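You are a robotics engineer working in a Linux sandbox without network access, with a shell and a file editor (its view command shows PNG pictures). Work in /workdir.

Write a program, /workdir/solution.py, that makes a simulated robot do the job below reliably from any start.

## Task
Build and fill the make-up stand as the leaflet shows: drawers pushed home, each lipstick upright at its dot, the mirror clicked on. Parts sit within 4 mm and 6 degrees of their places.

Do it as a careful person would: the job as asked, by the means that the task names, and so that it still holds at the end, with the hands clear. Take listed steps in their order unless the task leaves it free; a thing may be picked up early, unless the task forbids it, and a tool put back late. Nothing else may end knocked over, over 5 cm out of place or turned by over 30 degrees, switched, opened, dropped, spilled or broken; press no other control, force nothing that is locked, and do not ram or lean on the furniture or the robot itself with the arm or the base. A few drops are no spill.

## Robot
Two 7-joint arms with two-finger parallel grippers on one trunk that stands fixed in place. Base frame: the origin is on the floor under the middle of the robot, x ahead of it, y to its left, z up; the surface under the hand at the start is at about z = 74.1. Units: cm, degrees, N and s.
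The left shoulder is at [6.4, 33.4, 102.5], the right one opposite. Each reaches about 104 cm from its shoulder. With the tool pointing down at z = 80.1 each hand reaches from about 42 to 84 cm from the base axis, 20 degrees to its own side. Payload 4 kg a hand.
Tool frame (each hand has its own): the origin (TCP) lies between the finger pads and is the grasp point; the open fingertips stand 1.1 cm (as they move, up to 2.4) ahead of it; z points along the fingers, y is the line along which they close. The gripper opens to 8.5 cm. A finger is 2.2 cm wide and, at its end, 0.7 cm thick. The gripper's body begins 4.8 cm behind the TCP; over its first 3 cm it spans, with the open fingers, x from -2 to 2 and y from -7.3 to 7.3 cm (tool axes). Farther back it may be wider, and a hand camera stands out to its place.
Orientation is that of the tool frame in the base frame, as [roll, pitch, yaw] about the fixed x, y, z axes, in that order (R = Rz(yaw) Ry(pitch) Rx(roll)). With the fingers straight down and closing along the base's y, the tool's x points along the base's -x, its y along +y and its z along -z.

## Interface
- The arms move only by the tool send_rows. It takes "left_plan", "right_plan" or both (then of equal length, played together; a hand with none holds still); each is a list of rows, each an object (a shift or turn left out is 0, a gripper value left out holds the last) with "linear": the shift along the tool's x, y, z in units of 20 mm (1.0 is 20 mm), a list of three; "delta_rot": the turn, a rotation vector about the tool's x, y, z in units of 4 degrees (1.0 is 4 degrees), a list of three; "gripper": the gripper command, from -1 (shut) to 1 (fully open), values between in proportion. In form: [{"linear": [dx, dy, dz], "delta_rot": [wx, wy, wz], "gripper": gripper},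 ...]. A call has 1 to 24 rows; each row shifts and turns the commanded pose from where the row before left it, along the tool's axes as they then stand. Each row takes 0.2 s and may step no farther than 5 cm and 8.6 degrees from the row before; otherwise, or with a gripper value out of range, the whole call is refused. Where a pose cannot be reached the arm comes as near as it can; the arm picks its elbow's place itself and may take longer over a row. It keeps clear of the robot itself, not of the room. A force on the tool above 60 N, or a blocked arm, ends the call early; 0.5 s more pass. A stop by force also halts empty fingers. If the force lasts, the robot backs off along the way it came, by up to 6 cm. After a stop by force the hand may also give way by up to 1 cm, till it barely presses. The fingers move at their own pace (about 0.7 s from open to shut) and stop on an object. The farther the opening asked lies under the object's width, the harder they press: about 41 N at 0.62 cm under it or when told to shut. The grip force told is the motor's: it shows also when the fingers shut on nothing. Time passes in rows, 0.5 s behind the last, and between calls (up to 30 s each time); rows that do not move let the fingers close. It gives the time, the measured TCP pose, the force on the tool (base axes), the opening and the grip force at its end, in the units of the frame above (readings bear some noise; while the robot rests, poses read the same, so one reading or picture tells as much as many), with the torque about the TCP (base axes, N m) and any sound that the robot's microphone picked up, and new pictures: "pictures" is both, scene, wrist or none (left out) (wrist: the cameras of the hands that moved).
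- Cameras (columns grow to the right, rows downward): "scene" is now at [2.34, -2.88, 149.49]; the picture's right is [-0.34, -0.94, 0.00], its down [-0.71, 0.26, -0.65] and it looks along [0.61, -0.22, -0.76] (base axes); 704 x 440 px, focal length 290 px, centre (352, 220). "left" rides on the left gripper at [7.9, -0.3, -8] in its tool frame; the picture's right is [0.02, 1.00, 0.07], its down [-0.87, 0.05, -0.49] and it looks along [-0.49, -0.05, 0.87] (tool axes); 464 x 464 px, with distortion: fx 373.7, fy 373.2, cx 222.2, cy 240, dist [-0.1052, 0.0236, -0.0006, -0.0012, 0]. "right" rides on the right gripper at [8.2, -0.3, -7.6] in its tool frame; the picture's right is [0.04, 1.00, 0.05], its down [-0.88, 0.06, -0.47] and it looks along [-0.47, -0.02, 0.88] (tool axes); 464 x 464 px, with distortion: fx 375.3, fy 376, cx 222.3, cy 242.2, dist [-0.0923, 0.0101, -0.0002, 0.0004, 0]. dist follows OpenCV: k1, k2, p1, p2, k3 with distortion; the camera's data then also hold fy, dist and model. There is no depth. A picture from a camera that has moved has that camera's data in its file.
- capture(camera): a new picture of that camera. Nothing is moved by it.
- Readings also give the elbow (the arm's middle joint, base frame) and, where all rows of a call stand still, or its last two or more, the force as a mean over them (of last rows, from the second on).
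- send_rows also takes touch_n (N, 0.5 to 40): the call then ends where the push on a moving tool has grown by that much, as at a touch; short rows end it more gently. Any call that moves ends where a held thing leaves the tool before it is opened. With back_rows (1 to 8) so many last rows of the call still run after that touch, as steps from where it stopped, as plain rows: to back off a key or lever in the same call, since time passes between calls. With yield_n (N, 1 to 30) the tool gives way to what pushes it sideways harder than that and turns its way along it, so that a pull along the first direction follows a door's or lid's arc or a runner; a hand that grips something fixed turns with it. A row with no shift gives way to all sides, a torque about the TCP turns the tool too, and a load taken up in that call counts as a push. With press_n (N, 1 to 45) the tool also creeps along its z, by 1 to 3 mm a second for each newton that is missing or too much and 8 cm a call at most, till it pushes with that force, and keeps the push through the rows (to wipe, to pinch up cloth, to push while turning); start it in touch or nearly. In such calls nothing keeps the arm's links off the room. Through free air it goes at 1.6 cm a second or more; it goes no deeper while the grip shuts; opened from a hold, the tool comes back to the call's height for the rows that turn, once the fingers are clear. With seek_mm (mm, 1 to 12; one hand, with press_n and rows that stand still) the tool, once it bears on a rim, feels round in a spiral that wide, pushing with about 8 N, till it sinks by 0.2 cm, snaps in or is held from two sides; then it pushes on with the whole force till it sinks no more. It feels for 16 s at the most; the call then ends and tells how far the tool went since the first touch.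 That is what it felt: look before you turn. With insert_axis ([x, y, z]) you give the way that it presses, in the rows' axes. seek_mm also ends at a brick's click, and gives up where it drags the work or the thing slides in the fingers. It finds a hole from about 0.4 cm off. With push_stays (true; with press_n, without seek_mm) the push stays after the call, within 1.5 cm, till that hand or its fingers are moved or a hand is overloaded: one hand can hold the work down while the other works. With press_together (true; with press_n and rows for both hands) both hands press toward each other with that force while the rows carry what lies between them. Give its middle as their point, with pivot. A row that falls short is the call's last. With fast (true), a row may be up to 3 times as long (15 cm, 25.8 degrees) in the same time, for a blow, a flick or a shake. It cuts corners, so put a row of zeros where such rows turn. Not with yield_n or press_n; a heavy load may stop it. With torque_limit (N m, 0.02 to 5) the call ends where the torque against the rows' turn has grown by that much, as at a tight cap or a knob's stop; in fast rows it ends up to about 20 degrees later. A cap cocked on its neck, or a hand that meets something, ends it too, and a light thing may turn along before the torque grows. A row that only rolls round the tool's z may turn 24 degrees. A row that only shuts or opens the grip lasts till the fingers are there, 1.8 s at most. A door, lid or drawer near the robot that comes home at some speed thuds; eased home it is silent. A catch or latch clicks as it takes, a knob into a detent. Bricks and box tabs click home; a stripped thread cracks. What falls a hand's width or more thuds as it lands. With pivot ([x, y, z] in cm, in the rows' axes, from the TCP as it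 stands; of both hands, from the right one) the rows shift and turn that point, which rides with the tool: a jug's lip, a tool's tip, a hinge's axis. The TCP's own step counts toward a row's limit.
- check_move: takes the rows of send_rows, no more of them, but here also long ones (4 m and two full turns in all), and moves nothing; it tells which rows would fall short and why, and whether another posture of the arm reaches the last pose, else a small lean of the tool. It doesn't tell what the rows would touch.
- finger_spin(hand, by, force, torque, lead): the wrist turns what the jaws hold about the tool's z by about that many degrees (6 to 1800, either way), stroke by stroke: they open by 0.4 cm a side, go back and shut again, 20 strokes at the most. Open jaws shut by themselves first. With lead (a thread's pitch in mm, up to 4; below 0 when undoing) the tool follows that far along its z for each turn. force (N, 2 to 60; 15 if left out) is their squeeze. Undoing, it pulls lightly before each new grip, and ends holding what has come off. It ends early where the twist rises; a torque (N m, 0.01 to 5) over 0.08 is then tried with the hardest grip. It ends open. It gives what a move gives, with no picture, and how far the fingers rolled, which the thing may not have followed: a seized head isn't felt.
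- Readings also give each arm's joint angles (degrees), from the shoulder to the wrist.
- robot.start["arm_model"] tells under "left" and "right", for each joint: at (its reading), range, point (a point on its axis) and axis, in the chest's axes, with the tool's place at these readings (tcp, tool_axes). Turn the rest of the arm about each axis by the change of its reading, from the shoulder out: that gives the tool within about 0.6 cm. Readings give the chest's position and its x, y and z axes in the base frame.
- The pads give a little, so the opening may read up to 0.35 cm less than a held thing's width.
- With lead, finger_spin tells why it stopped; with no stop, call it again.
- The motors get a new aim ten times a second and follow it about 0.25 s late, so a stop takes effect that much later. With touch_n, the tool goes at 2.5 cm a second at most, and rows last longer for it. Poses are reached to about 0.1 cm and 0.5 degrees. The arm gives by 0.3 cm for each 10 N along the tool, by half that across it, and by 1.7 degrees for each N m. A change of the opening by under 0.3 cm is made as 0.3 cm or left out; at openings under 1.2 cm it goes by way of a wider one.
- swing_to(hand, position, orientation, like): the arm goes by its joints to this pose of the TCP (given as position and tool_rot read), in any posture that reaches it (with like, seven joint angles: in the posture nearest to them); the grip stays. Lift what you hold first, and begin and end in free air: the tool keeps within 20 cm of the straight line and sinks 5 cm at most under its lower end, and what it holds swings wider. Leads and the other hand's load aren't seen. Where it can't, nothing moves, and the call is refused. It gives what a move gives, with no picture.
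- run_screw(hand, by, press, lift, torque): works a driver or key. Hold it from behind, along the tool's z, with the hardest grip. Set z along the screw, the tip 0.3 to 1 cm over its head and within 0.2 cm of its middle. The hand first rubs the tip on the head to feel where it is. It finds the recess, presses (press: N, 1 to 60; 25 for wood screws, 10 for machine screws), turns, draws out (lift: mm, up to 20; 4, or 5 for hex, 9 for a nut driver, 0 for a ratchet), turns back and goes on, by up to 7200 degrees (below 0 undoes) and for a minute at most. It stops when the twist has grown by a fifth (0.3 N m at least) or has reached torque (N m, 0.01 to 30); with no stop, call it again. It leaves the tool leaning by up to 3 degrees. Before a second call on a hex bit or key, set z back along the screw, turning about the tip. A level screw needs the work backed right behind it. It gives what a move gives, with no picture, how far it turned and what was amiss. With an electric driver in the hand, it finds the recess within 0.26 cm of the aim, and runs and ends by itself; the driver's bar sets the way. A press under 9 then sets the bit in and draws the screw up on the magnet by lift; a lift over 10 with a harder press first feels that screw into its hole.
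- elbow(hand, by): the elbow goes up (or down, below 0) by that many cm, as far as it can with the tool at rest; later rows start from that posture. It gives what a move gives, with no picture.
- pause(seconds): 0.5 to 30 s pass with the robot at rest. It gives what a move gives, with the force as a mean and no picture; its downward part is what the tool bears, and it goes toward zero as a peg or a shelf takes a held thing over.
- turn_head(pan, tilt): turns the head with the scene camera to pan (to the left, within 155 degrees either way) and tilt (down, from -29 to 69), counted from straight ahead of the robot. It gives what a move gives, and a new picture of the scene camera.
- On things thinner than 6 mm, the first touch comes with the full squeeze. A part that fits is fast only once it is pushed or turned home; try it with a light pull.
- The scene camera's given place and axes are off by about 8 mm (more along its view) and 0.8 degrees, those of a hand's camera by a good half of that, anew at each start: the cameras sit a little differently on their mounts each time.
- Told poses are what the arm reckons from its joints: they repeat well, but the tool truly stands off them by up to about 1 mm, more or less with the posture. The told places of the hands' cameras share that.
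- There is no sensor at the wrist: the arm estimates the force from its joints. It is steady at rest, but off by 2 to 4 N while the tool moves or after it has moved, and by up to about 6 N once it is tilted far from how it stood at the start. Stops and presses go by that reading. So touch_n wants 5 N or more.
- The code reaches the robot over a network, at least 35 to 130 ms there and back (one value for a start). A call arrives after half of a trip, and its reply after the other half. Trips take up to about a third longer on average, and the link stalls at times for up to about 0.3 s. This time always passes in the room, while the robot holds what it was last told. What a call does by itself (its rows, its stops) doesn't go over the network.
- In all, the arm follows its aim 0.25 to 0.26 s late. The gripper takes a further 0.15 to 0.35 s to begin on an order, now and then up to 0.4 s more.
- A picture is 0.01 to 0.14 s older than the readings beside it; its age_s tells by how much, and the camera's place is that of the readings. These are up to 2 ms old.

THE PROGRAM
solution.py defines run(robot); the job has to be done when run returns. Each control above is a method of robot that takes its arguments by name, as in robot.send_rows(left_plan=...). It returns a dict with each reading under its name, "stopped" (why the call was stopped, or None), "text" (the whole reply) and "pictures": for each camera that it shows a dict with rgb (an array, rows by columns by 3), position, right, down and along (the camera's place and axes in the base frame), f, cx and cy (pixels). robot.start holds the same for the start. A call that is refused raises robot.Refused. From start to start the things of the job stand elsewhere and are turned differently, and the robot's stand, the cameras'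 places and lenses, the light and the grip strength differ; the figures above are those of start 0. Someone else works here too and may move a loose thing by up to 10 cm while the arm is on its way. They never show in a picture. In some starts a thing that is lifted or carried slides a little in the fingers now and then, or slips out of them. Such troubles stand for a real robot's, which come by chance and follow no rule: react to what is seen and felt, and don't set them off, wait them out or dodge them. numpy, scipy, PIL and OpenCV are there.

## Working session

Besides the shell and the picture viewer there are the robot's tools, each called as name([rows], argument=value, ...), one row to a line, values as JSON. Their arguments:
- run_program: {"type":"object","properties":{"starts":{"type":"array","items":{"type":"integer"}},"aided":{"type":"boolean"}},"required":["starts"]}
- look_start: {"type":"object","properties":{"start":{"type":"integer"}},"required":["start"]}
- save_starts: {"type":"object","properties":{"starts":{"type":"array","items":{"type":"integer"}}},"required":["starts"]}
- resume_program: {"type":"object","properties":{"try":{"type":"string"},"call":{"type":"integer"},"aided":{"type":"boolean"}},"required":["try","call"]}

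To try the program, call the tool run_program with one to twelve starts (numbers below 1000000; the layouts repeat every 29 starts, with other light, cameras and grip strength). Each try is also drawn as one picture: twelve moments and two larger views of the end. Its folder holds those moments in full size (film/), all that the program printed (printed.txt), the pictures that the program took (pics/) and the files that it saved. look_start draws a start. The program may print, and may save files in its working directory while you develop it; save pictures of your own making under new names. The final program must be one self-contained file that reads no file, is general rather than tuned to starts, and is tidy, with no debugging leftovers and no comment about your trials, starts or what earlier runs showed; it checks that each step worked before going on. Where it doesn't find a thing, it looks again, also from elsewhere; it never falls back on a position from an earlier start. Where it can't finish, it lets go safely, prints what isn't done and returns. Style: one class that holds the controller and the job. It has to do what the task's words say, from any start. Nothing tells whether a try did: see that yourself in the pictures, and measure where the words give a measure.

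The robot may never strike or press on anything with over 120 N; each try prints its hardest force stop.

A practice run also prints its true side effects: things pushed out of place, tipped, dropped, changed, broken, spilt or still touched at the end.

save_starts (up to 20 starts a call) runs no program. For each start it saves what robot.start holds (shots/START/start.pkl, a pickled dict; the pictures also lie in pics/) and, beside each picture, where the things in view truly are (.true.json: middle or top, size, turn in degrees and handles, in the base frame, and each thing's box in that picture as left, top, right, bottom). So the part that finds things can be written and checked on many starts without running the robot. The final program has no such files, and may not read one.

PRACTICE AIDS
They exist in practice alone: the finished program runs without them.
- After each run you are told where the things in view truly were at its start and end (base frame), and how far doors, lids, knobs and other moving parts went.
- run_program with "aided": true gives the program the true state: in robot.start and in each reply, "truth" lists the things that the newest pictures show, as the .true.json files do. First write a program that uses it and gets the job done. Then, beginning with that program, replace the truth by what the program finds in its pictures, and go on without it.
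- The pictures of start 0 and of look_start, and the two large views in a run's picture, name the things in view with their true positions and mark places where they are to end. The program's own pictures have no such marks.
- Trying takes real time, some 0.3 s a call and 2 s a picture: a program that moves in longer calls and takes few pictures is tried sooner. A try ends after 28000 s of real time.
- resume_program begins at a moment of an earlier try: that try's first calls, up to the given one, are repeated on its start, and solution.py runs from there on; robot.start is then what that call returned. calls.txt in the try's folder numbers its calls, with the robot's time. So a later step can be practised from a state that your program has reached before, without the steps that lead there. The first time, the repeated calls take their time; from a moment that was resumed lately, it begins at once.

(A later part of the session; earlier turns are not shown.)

```bash
cd /workdir && cat src/a_geo.py src/b_shape.py src/c_parts.py
```

```text
"""Builds and fills the make-up stand. Lengths are in cm, angles in degrees, poses are 4 x 4 matrices."""
import functools
import heapq
import itertools
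from types import SimpleNamespace as Record

import cv2
import numpy as np
from scipy.spatial import KDTree
from scipy.spatial.transform import Rotation

# ---------------------------------------------------------------- poses

X, Y, Z = np.eye(3)
norm = np.linalg.norm


def pose(place=(0, 0, 0), axes=np.eye(3)):
    result = np.eye(4)
    result[:3, :3], result[:3, 3] = axes, place
    return result


def shift(x=0., y=0., z=0.):
    return pose((x, y, z))


def turn(axis, angle=1.):
    return pose(axes=cv2.Rodrigues(np.radians(angle) * np.asarray(axis, float))[0])


def inverse(frame):
    return pose(-frame[:3, 3] @ frame[:3, :3], frame[:3, :3].T)


def apply(frame, points):
    return np.asarray(points) @ frame[:3, :3].T + frame[:3, 3]


def rotation_vector(frame):
    return Rotation.from_matrix(frame[:3, :3]).as_rotvec(degrees=True)


def nudged(frame, step):
    """The frame shifted by step[:3] and turned by step[3:6], in its own axes."""
    return frame @ pose(step[:3]) @ turn(step[3:6])


def difference(start, end):
    """The step for which nudged(start, step) is end."""
    between = inverse(start) @ end
    return np.r_[between[:3, 3], rotation_vector(between)]


def apart(first, second):
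    """Distance and angle between two poses."""
    step = difference(first, second)
    return norm(step[:3]), norm(step[3:])


def levelled(frame, z):
    return shift(frame[0, 3], frame[1, 3], z) @ turn(Z, heading(frame[:, 0]))


def unit(vectors):
    return vectors / np.maximum(norm(vectors, axis=-1, keepdims=True), 1e-9)


def wrapped(angle, period=360.):
    return (angle + period / 2) % period - period / 2


def heading(vector):
    return np.degrees(np.arctan2(vector[1], vector[0]))


def angle_between(first, second):
    return np.degrees(np.arctan2(norm(np.cross(first, second)), np.dot(first, second)))


def aligning(start, end):
    """The smallest turn that takes one direction into another."""
    return turn(unit(np.cross(start, end)), angle_between(start, end))


# ---------------------------------------------------------------- arms

SIDES = {'left': 1, 'right': -1}
OTHER = {'left': 'right', 'right': 'left'}
UPPER_ARM, FOREARM, WRIST_TO_TCP = 42.08, 31.44, 30.95
FINGERS_DOWN = turn(X, 180)


def shoulder(hand):
    return np.array([6., 33. * SIDES[hand], 102.5])


def arm_links(hand, tools, swivel=0.):
    """Upper arm, forearm and elbow axis for an array of tool poses, with the elbow swivelled from straight up."""
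    reach = tools[:, :3, 3] - WRIST_TO_TCP * tools[:, :3, 2] - shoulder(hand)
    length = np.clip(norm(reach, axis=1, keepdims=True), 15, UPPER_ARM + FOREARM - 1e-3)
    ahead = unit(reach)
    across = unit(np.cross(Z, ahead))
    up = np.cos(np.radians(swivel)) * np.cross(ahead, across) + np.sin(np.radians(swivel)) * across
    along = (UPPER_ARM ** 2 - FOREARM ** 2 + length ** 2) / (2 * length)
    upper = along * ahead + np.sqrt(UPPER_ARM ** 2 - along ** 2) * up
    return upper, length * ahead - upper, np.cross(up, ahead)


def posture(hand, tools, swivel=0.):
    """Joint angles for an array of tool poses."""
    tools = np.asarray(tools)
    *links, hinge = arm_links(hand, tools, swivel)
    upper, lower = (np.stack([np.cross(hinge, link), hinge, link], axis=2) for link in map(unit, links))
    wrist = lower.transpose(0, 2, 1) @ tools[:, :3, :3] * [-1, -1, 1]

    def ball_joint(m):
        return [np.arctan2(m[:, 1, 2], m[:, 0, 2]), np.arccos(np.clip(m[:, 2, 2], -1, 1)),
                np.arctan2(m[:, 2, 1], -m[:, 2, 0])]

    bend = np.arccos(np.clip((upper[:, :, 2] * lower[:, :, 2]).sum(1), -1, 1))
    side = SIDES[hand]
    return np.degrees(ball_joint(upper) + [bend] + ball_joint(wrist)).T * [-side, 1, side, 1, side, 1, side]


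def arm_balls(hand, tools):
    """Balls (x, y, z, radius) that enclose an arm at each of the tool poses."""
    tools = np.asarray(tools)
    upper, lower, _ = arm_links(hand, tools)
    balls = [((tools @ [x, 0, z, 1])[:, :3], radius)
             for x, z, radius in ((0, -1, 5.5), (0, -7, 7.5), (8, -9.5, 3), (1.5, -15, 7.5), (0, -23, 5.5))]
    balls += [(shoulder(hand) + upper + share * lower, 6) for share in (.25, .5, .75, 1)]
    balls += [(shoulder(hand) + share * upper, 7) for share in (.5, .75, 1)]
    return np.vstack([np.c_[centres, np.full(len(tools), radius)] for centres, radius in balls])


def ball_gap(first, second):
    return (norm(first[:, None, :3] - second[:, :3], axis=2) - first[:, None, 3] - second[:, 3]).min()


def drawn_in(hand, tool):
    """The tool pose, shifted level toward the shoulder where the arm would be overstretched."""
    reach = tool[:3, 3] - WRIST_TO_TCP * tool[:3, 2] - shoulder(hand)
    excess = norm(reach[:2]) - np.sqrt(max(70.5 ** 2 - reach[2] ** 2, 0))
    return pose(-max(excess, 0) * unit(reach * [1, 1, 0])) @ tool


def ease(hand, tools):
    """Degrees that the tightest joint has to spare at each tool pose; negative where out of reach."""
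    best = np.full(len(tools), -np.inf)
    for swivel in (0, -25, 25):
        q = posture(hand, tools, swivel)
        spare = np.min([q[:, 3] - 22, 138 - q[:, 3], 160 - abs(q[:, 4]), 112 - q[:, 5], 2 * (q[:, 5] - 12),
                        166 - abs(q[:, 6])], axis=0)
        best = np.maximum(best, spare - abs(swivel) / 5)
    return best


def route(hand, start, end, roll):
    """Poses from start to end in small steps; the tool spins the way round that the last joint allows."""
    swing = rotation_vector(aligning(start[:3, 2], end[:3, 2]))
    spin = heading((inverse(turn(swing) @ start) @ end)[:, 0])

    def steps(angle):
        count = int(max(norm(end[:3, 3] - start[:3, 3]) / 4.5, np.hypot(angle, norm(swing)) / 8.2)) + 1
        return [pose(start[:3, 3] * (1 - t) + end[:3, 3] * t, (turn(swing, t) @ start @ turn(Z, angle * t))[:3, :3])
                for t in np.arange(1, count + 1) / count]

    path = steps(spin)
    rolls = np.unwrap(posture(hand, [start] + path)[:, 6], period=360)
    final = rolls[-1] + 360 * round((roll - rolls[0]) / 360)
    if abs(final) > 180:
        path = steps(spin - 360 * np.sign(final) * SIDES[hand])
    return path


# ---------------------------------------------------------------- shapes
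# A shape is made of solids (boxes and rods), which block the hand and the view, and of the edges that a camera sees.

EDGE_STEP, SKIN_STEP = .35, .6


def spaced(low, high, step):
    return np.linspace(low, high, int((high - low) / step + .87) + 1)


def line(start, end, faces=((0, 0, 0), (0, 0, 0)), step=EDGE_STEP):
    """A straight edge; faces holds the normals of the faces that meet there, times their widths."""
    start, end = np.array(start, float), np.array(end, float)
    count = int(norm(end - start) / step + .37) or 1
    return [('edge', np.r_[start + t * (end - start), unit(end - start), faces[0], faces[1], 0])
            for t in (np.arange(count) + .7) / (count + .4)]


def ring(centre, radius, axes=(X, Y)):
    count = int(10 + 9 * radius + .37)
    angles = np.arange(count) * 2 * np.pi / count
    return [('edge', np.r_[centre + radius * (c * axes[0] + s * axes[1]), c * axes[1] - s * axes[0], np.zeros(7)])
            for c, s in zip(np.cos(angles), np.sin(angles))]


def rim(x, y, z, half_x, half_y):
    corners = [(x + a * half_x, y + b * half_y, z) for a, b in ((-1, -1), (1, -1), (1, 1), (-1, 1), (-1, -1))]
    return sum((line(*pair) for pair in zip(corners, corners[1:])), [])


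def flanks(x, y, heights, radii):
    """The outline of a round upright body, which lies wherever the camera's rays graze it."""
    return [('edge', np.r_[x, y, z, Z, np.zeros(6), side * radius])
            for z, radius in np.broadcast(heights, radii) for side in (-1, 1)]


def box(xs, ys, zs, colour, edged=True):
    """A box between limits; a single number means plus and minus that much."""
    limits = np.array([(-span, span) if np.isscalar(span) else sorted(span) for span in (xs, ys, zs)], float)
    centre, half = limits.mean(1), np.ptp(limits, axis=1) / 2
    items = [('solid', pose(centre), half, False, colour)]
    for axis, a, b in itertools.product(range(3) if edged else (), (-1, 1), (-1, 1)):
        along, first, second = np.roll(np.eye(3), -axis, 0) * [[1], [a], [b]]
        middle = centre + (first + second) * half
        items += line(middle - along * half, middle + along * half,
                      (first * 2 * abs(second @ half), second * 2 * abs(first @ half)))
    return items


def rod(x, y, zs, radius, colour, edged=True):
    items = [('solid', shift(x, y, np.mean(zs)), np.array([radius, radius, np.ptp(zs) / 2]), True, colour)]
    return items + (flanks(x, y, spaced(zs[0] + .25, zs[1] - .25, EDGE_STEP), radius) if edged else [])


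def skin_of(half, is_round):
    """Points on a solid's surface, each with its normal."""
    rows = []
    if is_round:
        for radius in spaced(0, half[0], SKIN_STEP):
            for angle in spaced(0, 2 * np.pi, SKIN_STEP / max(radius, .1))[1:]:
                out = np.array([np.cos(angle), np.sin(angle), 0])
                if radius < half[0]:
                    rows += [np.r_[radius * out + side * half[2] * Z, side * Z] for side in (-1, 1)]
                else:
                    rows += [np.r_[radius * out + z * Z, out] for z in spaced(-half[2], half[2], SKIN_STEP)]
        return np.array(rows)
    grid = np.stack(np.meshgrid(*[spaced(-h, h, SKIN_STEP) for h in half]), -1).reshape(-1, 3)
    outside = abs(grid) > half - 1e-6
    grid, outside = grid[outside.any(1)], outside[outside.any(1)]
    return np.c_[grid, np.eye(3)[(outside / half).argmax(1)] * np.sign(grid)]


def shape(items, skin=True):
    frames, halves, rounds, colours = map(np.array, zip(*[item[1:] for item in items if item[0] == 'solid']))
    edges = np.array([item[1] for item in items if item[0] == 'edge']).reshape(-1, 13)
    result = Record(frames=frames, halves=halves, rounds=rounds, points=edges[:, :3], tangents=edges[:, 3:6],
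                    faces=edges[:, 6:12].reshape(-1, 2, 3), radii=edges[:, 12])
    octagon = np.array([(np.cos(angle), np.sin(angle), z) for angle in np.arange(8) * np.pi / 4 for z in (-1, 1)])
    result.corners = np.array([apply(frame, half * (octagon if is_round else octagon.round()))
                               for frame, half, is_round in zip(frames, halves, rounds)])
    result.low, result.high = result.corners.min((0, 1)), result.corners.max((0, 1))
    result.centre, result.radius = (result.low + result.high) / 2, norm(result.high - result.low) / 2
    if skin:
        skins = [skin_of(*solid) for solid in zip(result.halves, rounds)]
        points = np.vstack([apply(frame, rows[:, :3]) for frame, rows in zip(frames, skins)])
        normals = np.vstack([rows[:, 3:] @ frame[:3, :3].T for frame, rows in zip(frames, skins)])
        bare = distance_to(result, points + .05 * normals) > .02
        result.skin, result.normals = points[bare], normals[bare]
        result.colours = np.repeat(colours, [len(rows) for rows in skins])[bare]
    return result


def rescale(body, factor):
    body.radius *= factor
    for lengths in (body.frames[:, :3, 3], body.halves, body.points, body.radii, body.low, body.high, body.centre,
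                    body.corners, body.skin):
        lengths *= factor


def in_solids(body, points):
    return (points[None] - body.frames[:, None, :3, 3]) @ body.frames[:, :3, :3]


def distance_to(body, points):
    """Signed distance from points in a shape's frame to its solids."""
    local = in_solids(body, points)
    over = abs(local) - body.halves[:, None]
    rods = body.rounds
    over[rods, :, 0] = np.hypot(local[rods, :, 0], local[rods, :, 1]) - body.halves[rods, None, 0]
    over[rods, :, 1] = -99
    a, b, c = over.transpose(2, 0, 1)
    outside = np.sqrt(np.maximum(a, 0) ** 2 + np.maximum(b, 0) ** 2 + np.maximum(c, 0) ** 2)
    return (outside + np.minimum(np.maximum(np.maximum(a, b), c), 0)).min(0)


def hidden_by(body, eye, points, grow):
    """Which points a shape hides from an eye, all in the shape's frame."""
    start = in_solids(body, eye[None])
    ray = in_solids(body, points) - start + 1e-9
    half = body.halves[:, None] + grow
    first, second = (-half - start) / ray, (half - start) / ray
    enter, leave = np.minimum(first, second), np.maximum(first, second)
    rods = body.rounds
    a, b = (ray[rods, :, :2] ** 2).sum(2), (ray[rods, :, :2] * start[rods, :, :2]).sum(2)
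    root = np.sqrt(np.maximum(b * b - a * ((start[rods, :, :2] ** 2).sum(2) - half[rods, :, 0] ** 2), 0))
    enter[rods, :, :2], leave[rods, :, :2] = ((-b - root) / a)[..., None], ((-b + root) / a)[..., None]
    return (np.maximum(enter.max(2), 3 / norm(points - eye, axis=1)) < np.minimum(leave.min(2), 1)).any(0)


def gap_to(body, frame, points, enough):
    """The distance from a placed shape to the nearest of the points, counted up to what is enough."""
    local = (points - frame[:3, 3]) @ frame[:3, :3]
    for axis in range(3):
        local = local[abs(local[:, axis] - body.centre[axis]) < body.high[axis] - body.centre[axis] + enough]
    return distance_to(body, local).min(initial=enough)


def thing(name, body, frame=None, hand=None):
    """A shape at a pose; the pose is in the tool frame while a hand carries it."""
    return Record(name=name, shape=body, pose=frame, hand=hand, sunk=0.)


# ---------------------------------------------------------------- the parts
# Each part's frame lies at the middle of its foot, as the part sits in the stand: x along the stand, y to its rear.
# The sizes are nominal; the kit's true scale is measured in the pictures.

SLOTS = (-11.8, 0., 11.8)
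HOLES = (-9., -5.4, -1.8, 1.8, 5.4, 9.)
CUPS = {'powder brush': (-10., 10.), 'shadow brush': (-5.6, 5.6)}
ROUND = 24
SHADES = ('ruby', 'rose', 'coral', 'plum', 'cocoa', 'onyx')
SLOT_Y, GROOVE_Y, HOLE_Y, DOT_Y, CUP_Y = .1, 6.55, .1, -1.68, 5.2
BASE_TOP, TAB, STOREY, DECK_TOP, HOLDER_TOP, CUP_TOP, POST_TOP, PIN = 1.4, .8, 5.8, .9, 2.9, 3.7, 7., 1.25


def base_items():
    items = box(13.2, 7.5, (.22, BASE_TOP), 'wood') + box(12.4, 6.7, (0, .22), '', False)
    return items + rim(0, GROOVE_Y, BASE_TOP, 12.05, .335) + sum((rim(x, SLOT_Y, BASE_TOP, .44, 2.55) for x in SLOTS), [])


def upright_items():
    items = [item for item in box(.4, 6, (TAB, TAB + STOREY), 'wood') if item[0] == 'solid' or abs(item[1][1]) > 2.5]
    return items + [item for item in box(.38, 2.48, (.05, 7.3), 'wood')
                    if item[0] == 'solid' or not TAB < item[1][2] < TAB + STOREY]


def deck_items():
    items = box(13.2, (-6.6, 7.4), (0, DECK_TOP), 'wood') + box(10.8, (-2.4, 1.8), (DECK_TOP, HOLDER_TOP), 'white')
    items += box(1.18, (CUP_Y - 1.18, CUP_Y + 1.18), (DECK_TOP, CUP_TOP), 'brass') + rim(0, CUP_Y, CUP_TOP, .64, .64)
    for x in SLOTS[::2]:
        items += rim(x, 0, DECK_TOP, .44, 2.55)
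    for x in HOLES:
        items += ring((x, HOLE_Y, HOLDER_TOP), 1.) + ring((x, DOT_Y, HOLDER_TOP), .47)
    for x in sum(CUPS.values(), ()):
        items += rod(x, CUP_Y, (DECK_TOP, CUP_TOP), .9, 'brass')
    return items


def drawer_items():
    items = [item for item in box(5.35, 6, (0, 5.45), 'pink') if item[0] == 'edge'] + rim(0, 0, 5.45, 4.96, 5.61)
    for side in (-1, 1):
        items += box((4.96 * side, 5.35 * side), 6, (0, 5.45), 'pink', False)
        items += box(5.35, (5.61 * side, 6 * side), (0, 5.45), 'pink', False)
    return items + box(5.35, 6, (0, .4), 'pink', False) + box(.75, (-7.95, -6), (2.05, 4.1), 'brass')


def lipstick_items(shade):
    items = rod(0, 0, (0, 2.55), .94, 'brass') + rod(0, 0, (2.55, 7.1), .94, shade)
    return items + ring(.05 * Z, .92) + ring(2.55 * Z, .94) + ring(7.08 * Z, .92)


def brush_items(handle, head, heights, radii):
    items = rod(0, 0, (0, 7.5), .6, handle) + rod(0, 0, (7.5, 9.5), .6, 'brass') + ring(.05 * Z, .58) + ring(7.5 * Z, .6)
    for low, high, radius in zip(heights, heights[1:], radii):
        items += rod(0, 0, (low, high), radius, head, False)
    return items


def mirror_items():
    disc = shift(z=5.9) @ turn(X, 90)
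    items = [('solid', disc, np.array([4, 4, .3]), True, 'brass'), ('solid', disc, np.array([3.65, 3.65, .5]), True, '')]
    for radius, y in ((4, -.3), (4, .3), (3.65, -.5), (3.65, .5)):
        items += ring((0, y, 5.9), radius, (X, Z))
    return items + rod(0, 0, (0, 1.4), .8, 'brass') + ring(.05 * Z, .78) + rod(0, 0, (1.4, 2), .5, 'brass', False)


def leaflet_items():
    """The board, with the wooden patches of its two boldest drawings."""
    patches = ((6.1, 18.4), (1.7, 3.5)), ((6.1, 18.4), (5.4, 7.7)), ((-5, -1), (2.4, 4))
    return box(20.9, (0, .2), (0, 29.7), '') + sum((box(xs, (-.06, 0), zs, 'wood', False) for xs, zs in patches), [])


def grips(width, closing, xs, ys, zs, cost=0.):
    """Ways to hold a part at the given points, with the fingers closing along X or Y and the tool leaning about that."""
    return [Record(width=width, closing=closing, point=np.array(point, float), lean=lean,
                   cost=cost + .004 * lean ** 2 + .6 * norm(np.abs(point) - np.abs([xs[0], ys[0], zs[0]])),
                   axes=turn(Z, heading(closing) - 90 + flip) @ turn(Y, lean) @ FINGERS_DOWN, flip=flip)
            for point in itertools.product(xs, ys, zs) for flip in (0, 180) for lean in range(-60, 61, 10)]


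def all_kinds():
    """Each kind of thing: how many ways round it looks the same, how it stands at first, how deep in its holder."""
    def kind(items, symmetry, holds, depth=0., stance=pose(), sunk=0.):
        return Record(shape=shape(items), symmetry=symmetry, stance=stance, sunk=sunk, depth=depth,
                      turns=np.array([turn(Z, 360 * i / symmetry) for i in range(symmetry)]),
                      grips=[grip for grip in holds if symmetry == 1 or not grip.flip])

    raised = shift(z=.38)
    by_handle = grips(1.2, Y, [0], [0], [7, 6, 8])
    return {
        'base': kind(base_items(), 1, []),
        'upright': kind(upright_items(), 2, grips(.8, X, [0], [0, -2, 2], [5.2, 6.3]), TAB, raised, 1.2),
        'back panel': kind(box(12, .3, (.03, 6.5), 'white'), 2, grips(.6, Y, [-2.5, 2.5, -5, 5], [0], [4.4, 5.5]), TAB, raised),
        'deck': kind(deck_items(), 1, grips(4.2, Y, [0, -2.8, 2.8], [-.3], [2.3, 2.7])
                     + grips(2.36, X, [0], [CUP_Y], [2.7], 20), TAB),
        'drawer': kind(drawer_items(), 1, grips(.39, Y, [-2.4, 2.4], [-5.8], [4]) + grips(1.5, X, [0], [-7.4], [3.1], 6)
                       + grips(.39, X, [-5.15, 5.15], [-3.5], [4], 9) + grips(.39, Y, [0], [5.8], [4], 3)),
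        'powder brush': kind(brush_items('onyx', 'sable', (9.5, 10.6, 12.8, 13.4), (.9, 1.3, .9)),
                             ROUND, by_handle, CUP_TOP - DECK_TOP, raised, 2.3),
        'shadow brush': kind(brush_items('teal', 'cream', (9.5, 11.1, 11.8), (.55, .35)),
                             ROUND, by_handle, CUP_TOP - DECK_TOP, raised, 2.3),
        'post': kind(box(.6, .6, (0, POST_TOP), 'brass') + rod(0, 0, (POST_TOP, POST_TOP + PIN), .27, 'brass'),
                     4, grips(1.2, Y, [0], [0], [5.4]), CUP_TOP - DECK_TOP, raised, 2.3),
        'mirror': kind(mirror_items(), 2, grips(1., Y, [0], [0], [7]), PIN, raised),
        'leaflet': kind(leaflet_items(), 1, [], stance=turn(X, -30)),
        **{shade + ' lipstick': kind(lipstick_items(shade), ROUND, grips(1.88, Y, [0], [0], [5.3]), HOLDER_TOP - DECK_TOP)
           for shade in SHADES}}


def fingertip(opening):
    """How far the fingertips stand ahead of the TCP."""
    return np.sqrt(5.749 ** 2 - (opening / 2 - .57) ** 2) - 3.3


@functools.lru_cache(maxsize=None)
def hand_shape(opening):
    gap, tip = opening / 2, fingertip(opening)
    boxes = [(2, 6.3 + gap / 4, (-9.8, -4.75)), ((-5.4, -3), 1.5, (-12.3, -8.2)),
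             ((6.4, 9.9), 1.7, (-11.6, -7.6)), ((3, 8), 1.7, (-14, -10.5)), ((3.8, 7.6), 4.7, (-17, -14))]
    items = rod(0, 0, (-14, -8.5), 3.9, '', False) + rod(0, 0, (-36, -14), 4.9, '', False)
    for side in (-1, 1):
        def span(inner, outer):
            return side * inner, side * min(outer, 7.4)

        boxes += [(1.1, span(gap, gap + .7), (tip - 3.75, tip)), (.8, span(gap + .1, gap + 1.25), (tip - 4.2, tip - .65)),
                  (1.35, span(gap + .1, gap + 3), (tip - 5.8, tip - 4.2)),
                  (1.95, span(gap + .1, gap + 1.4), (tip - 5.8, tip - 4.4)),
                  (1.95, span(.7 * gap + .2, gap + 4.4), (-4.75, tip - 5.6))]
        for x, y in ((1.103, .156), (1.103, .664), (-1.088, .005)):
            items += line((x, side * (gap + y), tip - 3.4), (x, side * (gap + y), tip - .5), step=.2)
        items += line((-.7, side * gap, tip + .01), (.7, side * gap, tip + .01), step=.15)
        for x, z in ((1.06, tip - .272), (1.1, tip - 3.732)):
            items += line((x, side * (gap + .18), z), (x, side * (gap + .6), z), step=.05)
    return shape(items + sum((box(*limits, '', False) for limits in boxes), []), skin=False)
```

```bash
cd /workdir && cat src/d_edge.py src/e_find.py
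```

```text
# ---------------------------------------------------------------- fitting shapes to the edges in pictures

def told_camera(picture):
    axes = np.array([picture['right'], picture['down'], picture['along']]).T
    return pose(picture['position'], Rotation.from_matrix(axes).as_matrix())


def make_view(name, picture, mount, tools, hands):
    """A picture with all that is needed to place it; mount and error are the corrections to its told pose."""
    return Record(name=name, rgb=picture['rgb'], told=told_camera(picture), mount=mount, tools=tools, hands=hands,
                  error=Record(pose=pose()), centre=np.array([picture['cx'], picture['cy']]) - .5,
                  focal=np.array([picture['f'], picture.get('fy', picture['f'])]), lens=picture.get('dist', [0] * 5),
                  smooth=cv2.GaussianBlur(picture['rgb'].astype(np.float32), (0, 0), .7), tones=None)


def camera_of(view, subject=None):
    """The camera's pose; the arm's error plays no part for what rides on the camera's own hand."""
    frame = view.told @ view.mount.pose
    return frame if subject is not None and subject.hand == view.name else frame @ view.error.pose


def placed(subject, view):
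    return view.tools[subject.hand] @ subject.pose if subject.hand else subject.pose


def project(view, camera, points):
    local = (points - camera[:3, 3]) @ camera[:3, :3]
    depth = np.maximum(local[..., 2], 1e-3)
    x, y = local[..., 0] / depth, local[..., 1] / depth
    k1, k2, p1, p2, k3 = view.lens
    r = np.minimum(x * x + y * y, 1.6)
    gain = 1 + r * (k1 + r * (k2 + r * k3)) + np.clip(2 * (p1 * y + p2 * x), -.02, .02)
    return np.stack([x * gain + p2 * r, y * gain + p1 * r], -1) * view.focal + view.centre


def inside(view, pixels, border=3):
    return ((pixels > border) & (pixels < np.array(view.rgb.shape[1::-1]) - 1 - border)).all(-1)


def sample(image, pixels):
    grid = np.clip(pixels, -9, 9999).astype(np.float32)
    values = cv2.remap(image, grid.reshape(len(grid), -1, 2), None, cv2.INTER_LINEAR, borderMode=cv2.BORDER_REPLICATE)
    return values.reshape(pixels.shape[:-1] + image.shape[2:])


def unhidden(eye, points, blockers):
    """Which points an eye sees past the blockers, given as (shape, pose, margin)."""
    seen, rays = np.ones(len(points), bool), unit(points - eye)
    for body, frame, margin in blockers:
        towards = apply(frame, body.centre) - eye
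        near = seen & (towards @ towards - (rays @ towards) ** 2 < body.radius ** 2)
        if near.any():
            back = inverse(frame)
            seen[near] = ~hidden_by(body, apply(back, eye), apply(back, points[near]), margin)
    return seen


def visible(view, points, things, subject=None):
    camera = camera_of(view, subject)
    seen = inside(view, project(view, camera, points))
    if seen.any():
        blockers = [(item, -.04) for item in things] + [(hand, .12) for hand in view.hands if hand is not subject]
        seen[seen] = unhidden(camera[:3, 3], points[seen], [(item.shape, placed(item, view), m) for item, m in blockers])
    return seen


def sighting(view, subject, others):
    """The edge points of a thing that a view should show."""
    body, frame = subject.shape, placed(subject, view)
    to_eye = apply(inverse(frame), camera_of(view, subject)[:3, 3]) - body.points
    level = to_eye * [1, 1, 0]
    lean = np.minimum(abs(body.radii) / (norm(level, axis=1) + 1e-9), 1)[:, None]
    points = (body.points + abs(body.radii)[:, None] * lean * unit(level)
              + body.radii[:, None] * np.sqrt(1 - lean ** 2) * np.cross(Z, unit(level)))
    pixels_per_cm = view.focal[0] / norm(to_eye, axis=1)
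    widths = (body.faces @ unit(to_eye)[:, :, None])[..., 0].min(1) * pixels_per_cm
    crease = widths > 0
    spacing = EDGE_STEP * pixels_per_cm * norm(np.cross(body.tangents, unit(to_eye)), axis=1)
    keep = ~(crease & (widths < 3)) & (lean[:, 0] < .7) & ((points[:, 2] > subject.sunk) | (subject.sunk == 0))
    keep &= visible(view, apply(frame, points), [subject] + [o for o in others if o is not subject], subject)
    weights = np.where(crease, .5, 1) * np.minimum(spacing / 4, 1)
    return Record(view=view, subject=subject, index=np.flatnonzero(keep), points=points[keep],
                  tangents=body.tangents[keep], weights=weights[keep])


def sightings(views, subjects, others=()):
    found = [sighting(view, subject, others) for view in views for subject in subjects]
    return [seen for seen in found if len(seen.points) > 3]


def finger_sightings(views):
    return [sighting(view, view.hands[0], ()) for view in views]


def scan(seen, reach):
    """Samples how strong the picture's edges are across each edge point, in half pixels to either side."""
    view = seen.view
    frame, camera = placed(seen.subject, view), camera_of(view, seen.subject)
    seen.world = apply(frame, seen.points)
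    pixels = project(view, camera, seen.world + .01 * np.array([0 * X, X, Y, Z])[:, None])
    seen.pixels, slopes = pixels[0], (pixels[1:] - pixels[0]) / .01
    along = unit(np.einsum('ink,ni->nk', slopes, seen.tangents @ frame[:3, :3].T))
    seen.across = along[:, ::-1] * [1, -1]
    seen.gain = np.einsum('ink,nk->ni', slopes, seen.across)
    steps = np.arange(-2 * reach - 1, 2 * reach + 2) / 2
    track = seen.pixels[:, None] + steps[:, None] * seen.across[:, None]
    colours = sum(sample(view.smooth, track + side * along[:, None]) for side in (-1.3, 0, 1.3)) / 3
    seen.contrast = cv2.GaussianBlur(norm(colours[:, 2:] - colours[:, :-2], axis=2), (5, 1), .9)


def match(seen, tolerance):
    """Finds the offset, in pixels, from each edge point to the picture's edge that suits it best."""
    reach = int(2.5 * tolerance + 2)
    scan(seen, reach)
    before, here, after = seen.contrast[:, :-2], seen.contrast[:, 1:-1], seen.contrast[:, 2:]
    peak = (here >= before) & (here > after)
    offsets = (np.arange(1 - 2 * reach, 2 * reach) + (before - after) / np.minimum(2 * (before + after) - 4 * here, -1e-6)) / 2
    strength = peak * here ** 2 / (here ** 2 + 6. ** 2)
    best = (strength * here ** .3 * np.exp(-.5 * np.minimum((offsets / tolerance) ** 2, 50))).argmax(1)[:, None]
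    seen.strength = np.take_along_axis(strength, best, 1)[:, 0]
    seen.offsets = np.take_along_axis(offsets * peak, best, 1)[:, 0]


def leverage(seen, frame):
    """Pixels that each edge point moves for a step of the given frame."""
    moments = np.cross(seen.world - frame[:3, 3], seen.gain)
    return np.c_[seen.gain @ frame[:3, :3], np.radians(moments) @ frame[:3, :3]]


def normal_equations(all_seen, free, tolerance, extra=None, extras=0):
    """Least-squares terms of the matched edges; free lists (record, spread of its six steps, expected pose)."""
    slots = {id(record): 6 * i + np.arange(6) for i, (record, _, _) in enumerate(free)}
    prior = np.r_[np.concatenate([np.maximum(spread, 1e-4) for _, spread, _ in free]) ** -2, np.ones(extras)]
    matrix = np.diag(prior)
    vector = prior * np.r_[np.concatenate([difference(r.pose, expected) for r, _, expected in free]), np.zeros(extras)]
    for seen in all_seen:
        match(seen, tolerance)
        view, subject = seen.view, seen.subject
        by_camera = -leverage(seen, camera_of(view, subject))
        movers = [(subject, leverage(seen, placed(subject, view))), (view.mount, by_camera)]
        movers += [(view.error, by_camera)] if subject.hand != view.name else []
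        blocks = [(slots[id(record)], block) for record, block in movers if id(record) in slots]
        blocks += [(6 * len(free) + np.arange(extras), extra(seen))] if extras else []
        columns, jacobian = np.concatenate([b[0] for b in blocks]), np.hstack([b[1] for b in blocks])
        weights = seen.weights * seen.strength / (1 + (seen.offsets / tolerance) ** 2) ** 2 / tolerance ** 2
        matrix[np.ix_(columns, columns)] += jacobian.T * weights @ jacobian
        vector[columns] += jacobian.T @ (weights * seen.offsets)
    return matrix, vector


def adjust(all_seen, free, tolerances=(2.5, 1.5, 1., .8, .8), extra=None, extras=0):
    """Moves the free poses until the edges agree; returns the last step and its covariance."""
    for tolerance in tolerances:
        matrix, vector = normal_equations(all_seen, free, tolerance, extra, extras)
        step = np.linalg.solve(matrix, vector)
        for i, (record, _, _) in enumerate(free):
            record.pose = nudged(record.pose, step[6 * i:])
    return step, np.linalg.inv(matrix)


def search(all_seen, record, spread, moves):
    """Moves a pose to where most edges are met, anywhere within its spread; moves gives the pixels per step."""
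    spread, rows = np.asarray(spread, float), []
    for seen in all_seen:
        scan(seen, 1)
    typical = np.concatenate([norm(moves(seen) * spread, axis=1) for seen in all_seen])
    reach, stride = int(np.clip(3 * np.percentile(typical, 90), 4, 70)), 1 + len(typical) // 350
    for seen in all_seen:
        scan(seen, reach)
        rows.append(np.c_[moves(seen), seen.weights[:, None] * seen.contrast / (seen.contrast + 15)][::stride])
    rows = np.vstack(rows).astype(np.float32)
    levers, profiles = rows[:, :6], np.pad(rows[:, 6:], ((0, 0), (1, 1)))
    starts = np.arange(len(rows)) * profiles.shape[1] + 2 * reach + 1
    random = np.random.default_rng(0)
    best = np.zeros((1, 6))
    for width, count in ((1.1, 4000), (.35, 2000), (.15, 1500), (.06, 1000)):
        blurred = cv2.GaussianBlur(profiles, (0, 1), max(.25 * width * np.median(typical), .6), sigmaY=.01).ravel()
        steps = np.vstack([best, best[np.arange(count) % len(best)] + width * random.normal(size=(count, 6))])
        offsets = np.rint((2 * steps * spread).astype(np.float32) @ levers.T).astype(np.int32)
        scores = blurred[starts + np.clip(offsets, -2 * reach - 1, 2 * reach + 1)].sum(1)
        scores *= 1 - .004 * (steps ** 2 @ (spread > 0))
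        best = steps[np.argsort(-scores)[:count // 60]]
    record.pose = nudged(record.pose, best[0] * spread)


def support(all_seen):
    """The share of the expected edges that the pictures show, and how much of them should be in sight."""
    met = total = 0.
    for seen in all_seen:
        match(seen, 1.)
        met += (seen.weights * seen.strength * np.exp(-.5 * (seen.offsets / 1.2) ** 2)).sum()
        total += seen.weights.sum()
    return met / max(total, 1e-9), total


def fit(subject, views, spread, others=(), wide=True):
    """Fits a thing's pose to the views; returns its support, the amount in sight and the pose's covariance."""
    free = [(subject, np.asarray(spread, float), subject.pose)]
    all_seen = sightings(views, [subject], others)
    if wide and all_seen:
        search(all_seen, subject, spread, lambda seen: leverage(seen, placed(subject, seen.view)))
        adjust(all_seen, free, (2.,))
        all_seen = sightings(views, [subject], others)
    _, covariance = adjust(all_seen, free, (1.5, 1., .8, .8))
    return Record(covariance=covariance, **dict(zip(('support', 'amount'), support(all_seen))))


# ---------------------------------------------------------------- finding things by their colours
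# A colour is told against the table's: log ratios of red to green and of green to blue, and log brightness.

COLOURS = {  # name: (middle, spread)
    'table': ((0, 0, -.1), (.07, .08, .25)), 'white': ((.03, .05, .45), (.08, .1, .17)),
    'dark': ((.28, .22, -.6), (.13, .12, .35)),
    'wood': ((.24, .46, 0), (.14, .14, .45)), 'brass': ((.26, .7, -.3), (.15, .27, .5)),
    'pink': ((.42, .01, .15), (.14, .09, .35)), 'sable': ((.3, .23, -.26), (.1, .1, .3)),
    'cream': ((.13, .22, .3), (.1, .1, .3)), 'teal': ((-.75, 0, -.4), (.3, .14, .35)),
    'ruby': ((1.34, -.16, 0), (.3, .2, .35)), 'rose': ((.48, -.17, .15), (.14, .1, .35)),
    'coral': ((.62, .55, .25), (.15, .17, .3)), 'plum': ((.54, -.63, -.34), (.2, .2, .35)),
    'cocoa': ((.45, .28, -.53), (.14, .13, .3)), 'onyx': ((.05, .03, -1.25), (.14, .14, .3))}
CELL = .4
GRID_ORIGIN, GRID_CELLS = np.array([20., -90.]), (248, 464)


def table_colour(views, height):
    """The commonest colour that one camera sees at the table's height, as log RGB."""
    points = np.stack(np.meshgrid(np.arange(50., 90), np.arange(-45., 50), height), -1).reshape(-1, 3)
    logs = np.log(4 + np.vstack([sample(view.smooth, project(view, camera_of(view), points))[visible(view, points, [])]
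                                 for view in views]))
    hues = logs - logs.mean(1, keepdims=True)
    alike = max((norm(hues - hue, axis=1) < .05 for hue in hues[::len(hues) // 200 + 1]), key=np.sum)
    return hues[alike].mean(0) + np.median(logs[alike].mean(1))


def uncovered(view, things):
    """A mask of the pixels that show neither a hand nor one of the things."""
    mask, camera = np.ones(view.rgb.shape[:2], np.float32), camera_of(view)
    for blocker in list(things) + view.hands:
        corners = apply(placed(blocker, view), blocker.shape.corners)
        for pixels in project(view, camera, corners[apply(inverse(camera), corners)[..., 2].min(1) > 1]):
            cv2.fillConvexPoly(mask, cv2.convexHull(np.clip(pixels, -3000, 3000).astype(np.int32)), 0)
    return cv2.erode(mask, np.ones((3, 3)))


def tones(view):
    """A view's colours against the table's, with the fall of the light over the picture taken out."""
    if view.tones is None:
        red, green, blue = cv2.split(np.log(view.smooth + 4) - view.mount.table.astype(np.float32))
        level = np.maximum(np.maximum(red, green), blue)
        bare = (np.hypot(red - green, green - blue) < .1) * (abs(level) < .8) * uncovered(view, [])
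        sums = cv2.GaussianBlur(cv2.resize(np.dstack([bare * level, bare]), (29, 29), interpolation=cv2.INTER_AREA), (0, 0), 3)
        level -= cv2.resize(sums[..., 0] / (sums[..., 1] + .03), level.shape[::-1])
        view.tones = np.dstack([red - green, green - blue, level])
    return view.tones


def likeness(values, colour):
    """How surely each of the tones is that colour, rather than the table's, a rival's or some other."""
    def closeness(name):
        middle, spread = np.float32(COLOURS[name])
        return np.exp(-.5 * np.minimum((values - middle) ** 2 @ spread ** -2, 50))

    rivals = SHADES if colour in SHADES else ('brass', 'dark') if colour == 'brass' else (colour,)
    return closeness(colour) / (sum(map(closeness, rivals)) + closeness('table') + .02)


def layer_maker(views, known, height, area=1, doubt=.6):
    """Returns a function that maps, over an area of the table, where all views show a colour at a height above it."""
    masks = [uncovered(view, known) for view in views]
    knots = GRID_ORIGIN + CELL * (8 * np.stack(np.indices(np.array(GRID_CELLS) // 8), -1) + 3.5)

    @functools.lru_cache(maxsize=None)
    def pictures(colour):
        return [np.dstack([likeness(tones(view), colour) * mask, mask]) for view, mask in zip(views, masks)]

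    @functools.lru_cache(maxsize=None)
    def layer(colour, z):
        points = np.dstack([knots, np.full(knots.shape[:2], height + z)])
        grids = [np.clip(project(view, camera_of(view), points), -9999, 9999).astype(np.float32) for view in views]
        sums = sum(cv2.remap(picture, cv2.resize(grid, GRID_CELLS[::-1]), None, cv2.INTER_LINEAR)
                   for grid, picture in zip(grids, pictures(colour)))
        return area * sums[..., 0] / (sums[..., 1] + doubt)

    return layer


def table_area(views, height):
    """The cells that lie on the table top."""
    bare = np.uint8(layer_maker(views, [], height, doubt=.05)('table', 0) > .42)
    bare = cv2.morphologyEx(bare, cv2.MORPH_OPEN, np.ones((7, 7)))
    count, labels, stats, _ = cv2.connectedComponentsWithStats(bare)
    patches = [label for label in range(1, count) if stats[label, cv2.CC_STAT_AREA] > .15 * bare.sum()]
    return cv2.fillConvexPoly(0 * bare, cv2.convexHull(cv2.findNonZero(np.uint8(np.isin(labels, patches)))), 1)


def spread_out(points, count):
    """So many of the points that lie far from each other."""
    chosen, distances = [], np.full(len(points), np.inf)
    for _ in range(min(count, len(points))):
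        chosen.append(distances.argmax())
        distances = np.minimum(distances, norm(points - points[chosen[-1]], axis=1))
    return points[chosen]


def marks_of(body, stance, sunk):
    """Weighted points at which a shape so standing shows each of its colours, and points beside it where it doesn't."""
    points, normals = apply(stance, body.skin), body.normals @ stance[:3, :3].T
    usable = (body.colours != '') & (body.skin[:, 2] >= sunk) & (normals[:, 2] > -.4)
    usable &= (body.colours != 'white') | (points[:, 2] > points[body.colours == 'white', 2].max(initial=0) - .1)
    colours, counts = np.unique(body.colours[usable], return_counts=True)
    marks = []
    for colour, share in zip(colours, np.sqrt(counts) / np.sqrt(counts).sum()):
        own = usable & (body.colours == colour)
        beside = np.vstack([points[own] + apply(turn(Z, angle), X) for angle in range(0, 360, 45)])
        beside = beside[KDTree(points[own, :2]).query(beside[:, :2])[0] > .9]
        for places, weight in (((points - .25 * normals)[own], share), (beside, -.8 * share)):
            places = spread_out(places, int(40 * share) + 1)
            marks += [Record(place=place, colour=colour, weight=np.float32(weight / len(places))) for place in places]
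    return marks


def proposals(marks, period, layer, area):
    """Yields the level poses in an area at which the marks are met best, each with its score."""
    places = np.array([mark.place for mark in marks])
    rows, columns = np.nonzero(area)
    corner = np.array([rows.min(), columns.min()])
    area = area[corner[0]:rows.max() + 1, corner[1]:columns.max() + 1]
    layers = [mark.weight * np.pad(layer(mark.colour, round(mark.place[2] / .7) * .7), 90) for mark in marks]
    yaws = np.arange(0, period, min(15., 45 / norm(places[:, :2], axis=1).max()))
    scores = np.zeros((len(yaws),) + area.shape, np.float32)
    for score, yaw in zip(scores, yaws):
        for (i, j), padded in zip(np.rint(apply(turn(Z, yaw), places)[:, :2] / CELL).astype(int) + corner + 90, layers):
            score += padded[i:i + area.shape[0], j:j + area.shape[1]]
        score *= area
    while True:
        k, i, j = np.unravel_index(scores.argmax(), scores.shape)
        yield scores[k, i, j], shift(*(GRID_ORIGIN + CELL * (corner + (i, j)))) @ turn(Z, yaws[k])
        scores[abs(wrapped(yaws - yaws[k], period)) < 25, max(i - 4, 0):i + 5, max(j - 4, 0):j + 5] = 0


def colour_match(subject, views, others):
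    """How well the views show each of a thing's colours where it should be."""
    body, found = subject.shape, {}
    picks = np.flatnonzero(~np.isin(body.colours, ('', 'white')) & (body.skin[:, 2] >= subject.sunk))
    picks = picks[::len(body.skin) // 500 + 1]
    for view in views:
        frame, camera = placed(subject, view), camera_of(view, subject)
        points = apply(frame, body.skin[picks])
        seen = (body.normals[picks] @ frame[:3, :3].T * unit(camera[:3, 3] - points)).sum(1) > .3
        seen &= visible(view, points, [subject] + [other for other in others if other is not subject], subject)
        for colour in set(body.colours[picks][seen]):
            pixels = project(view, camera, points[seen & (body.colours[picks] == colour)])
            found.setdefault(colour, []).extend(likeness(sample(tones(view), pixels), colour))
    shares = [np.mean(values) for values in found.values()] or [float(len(picks) == 0)]
    return np.prod(shares) ** (1 / len(shares))
```

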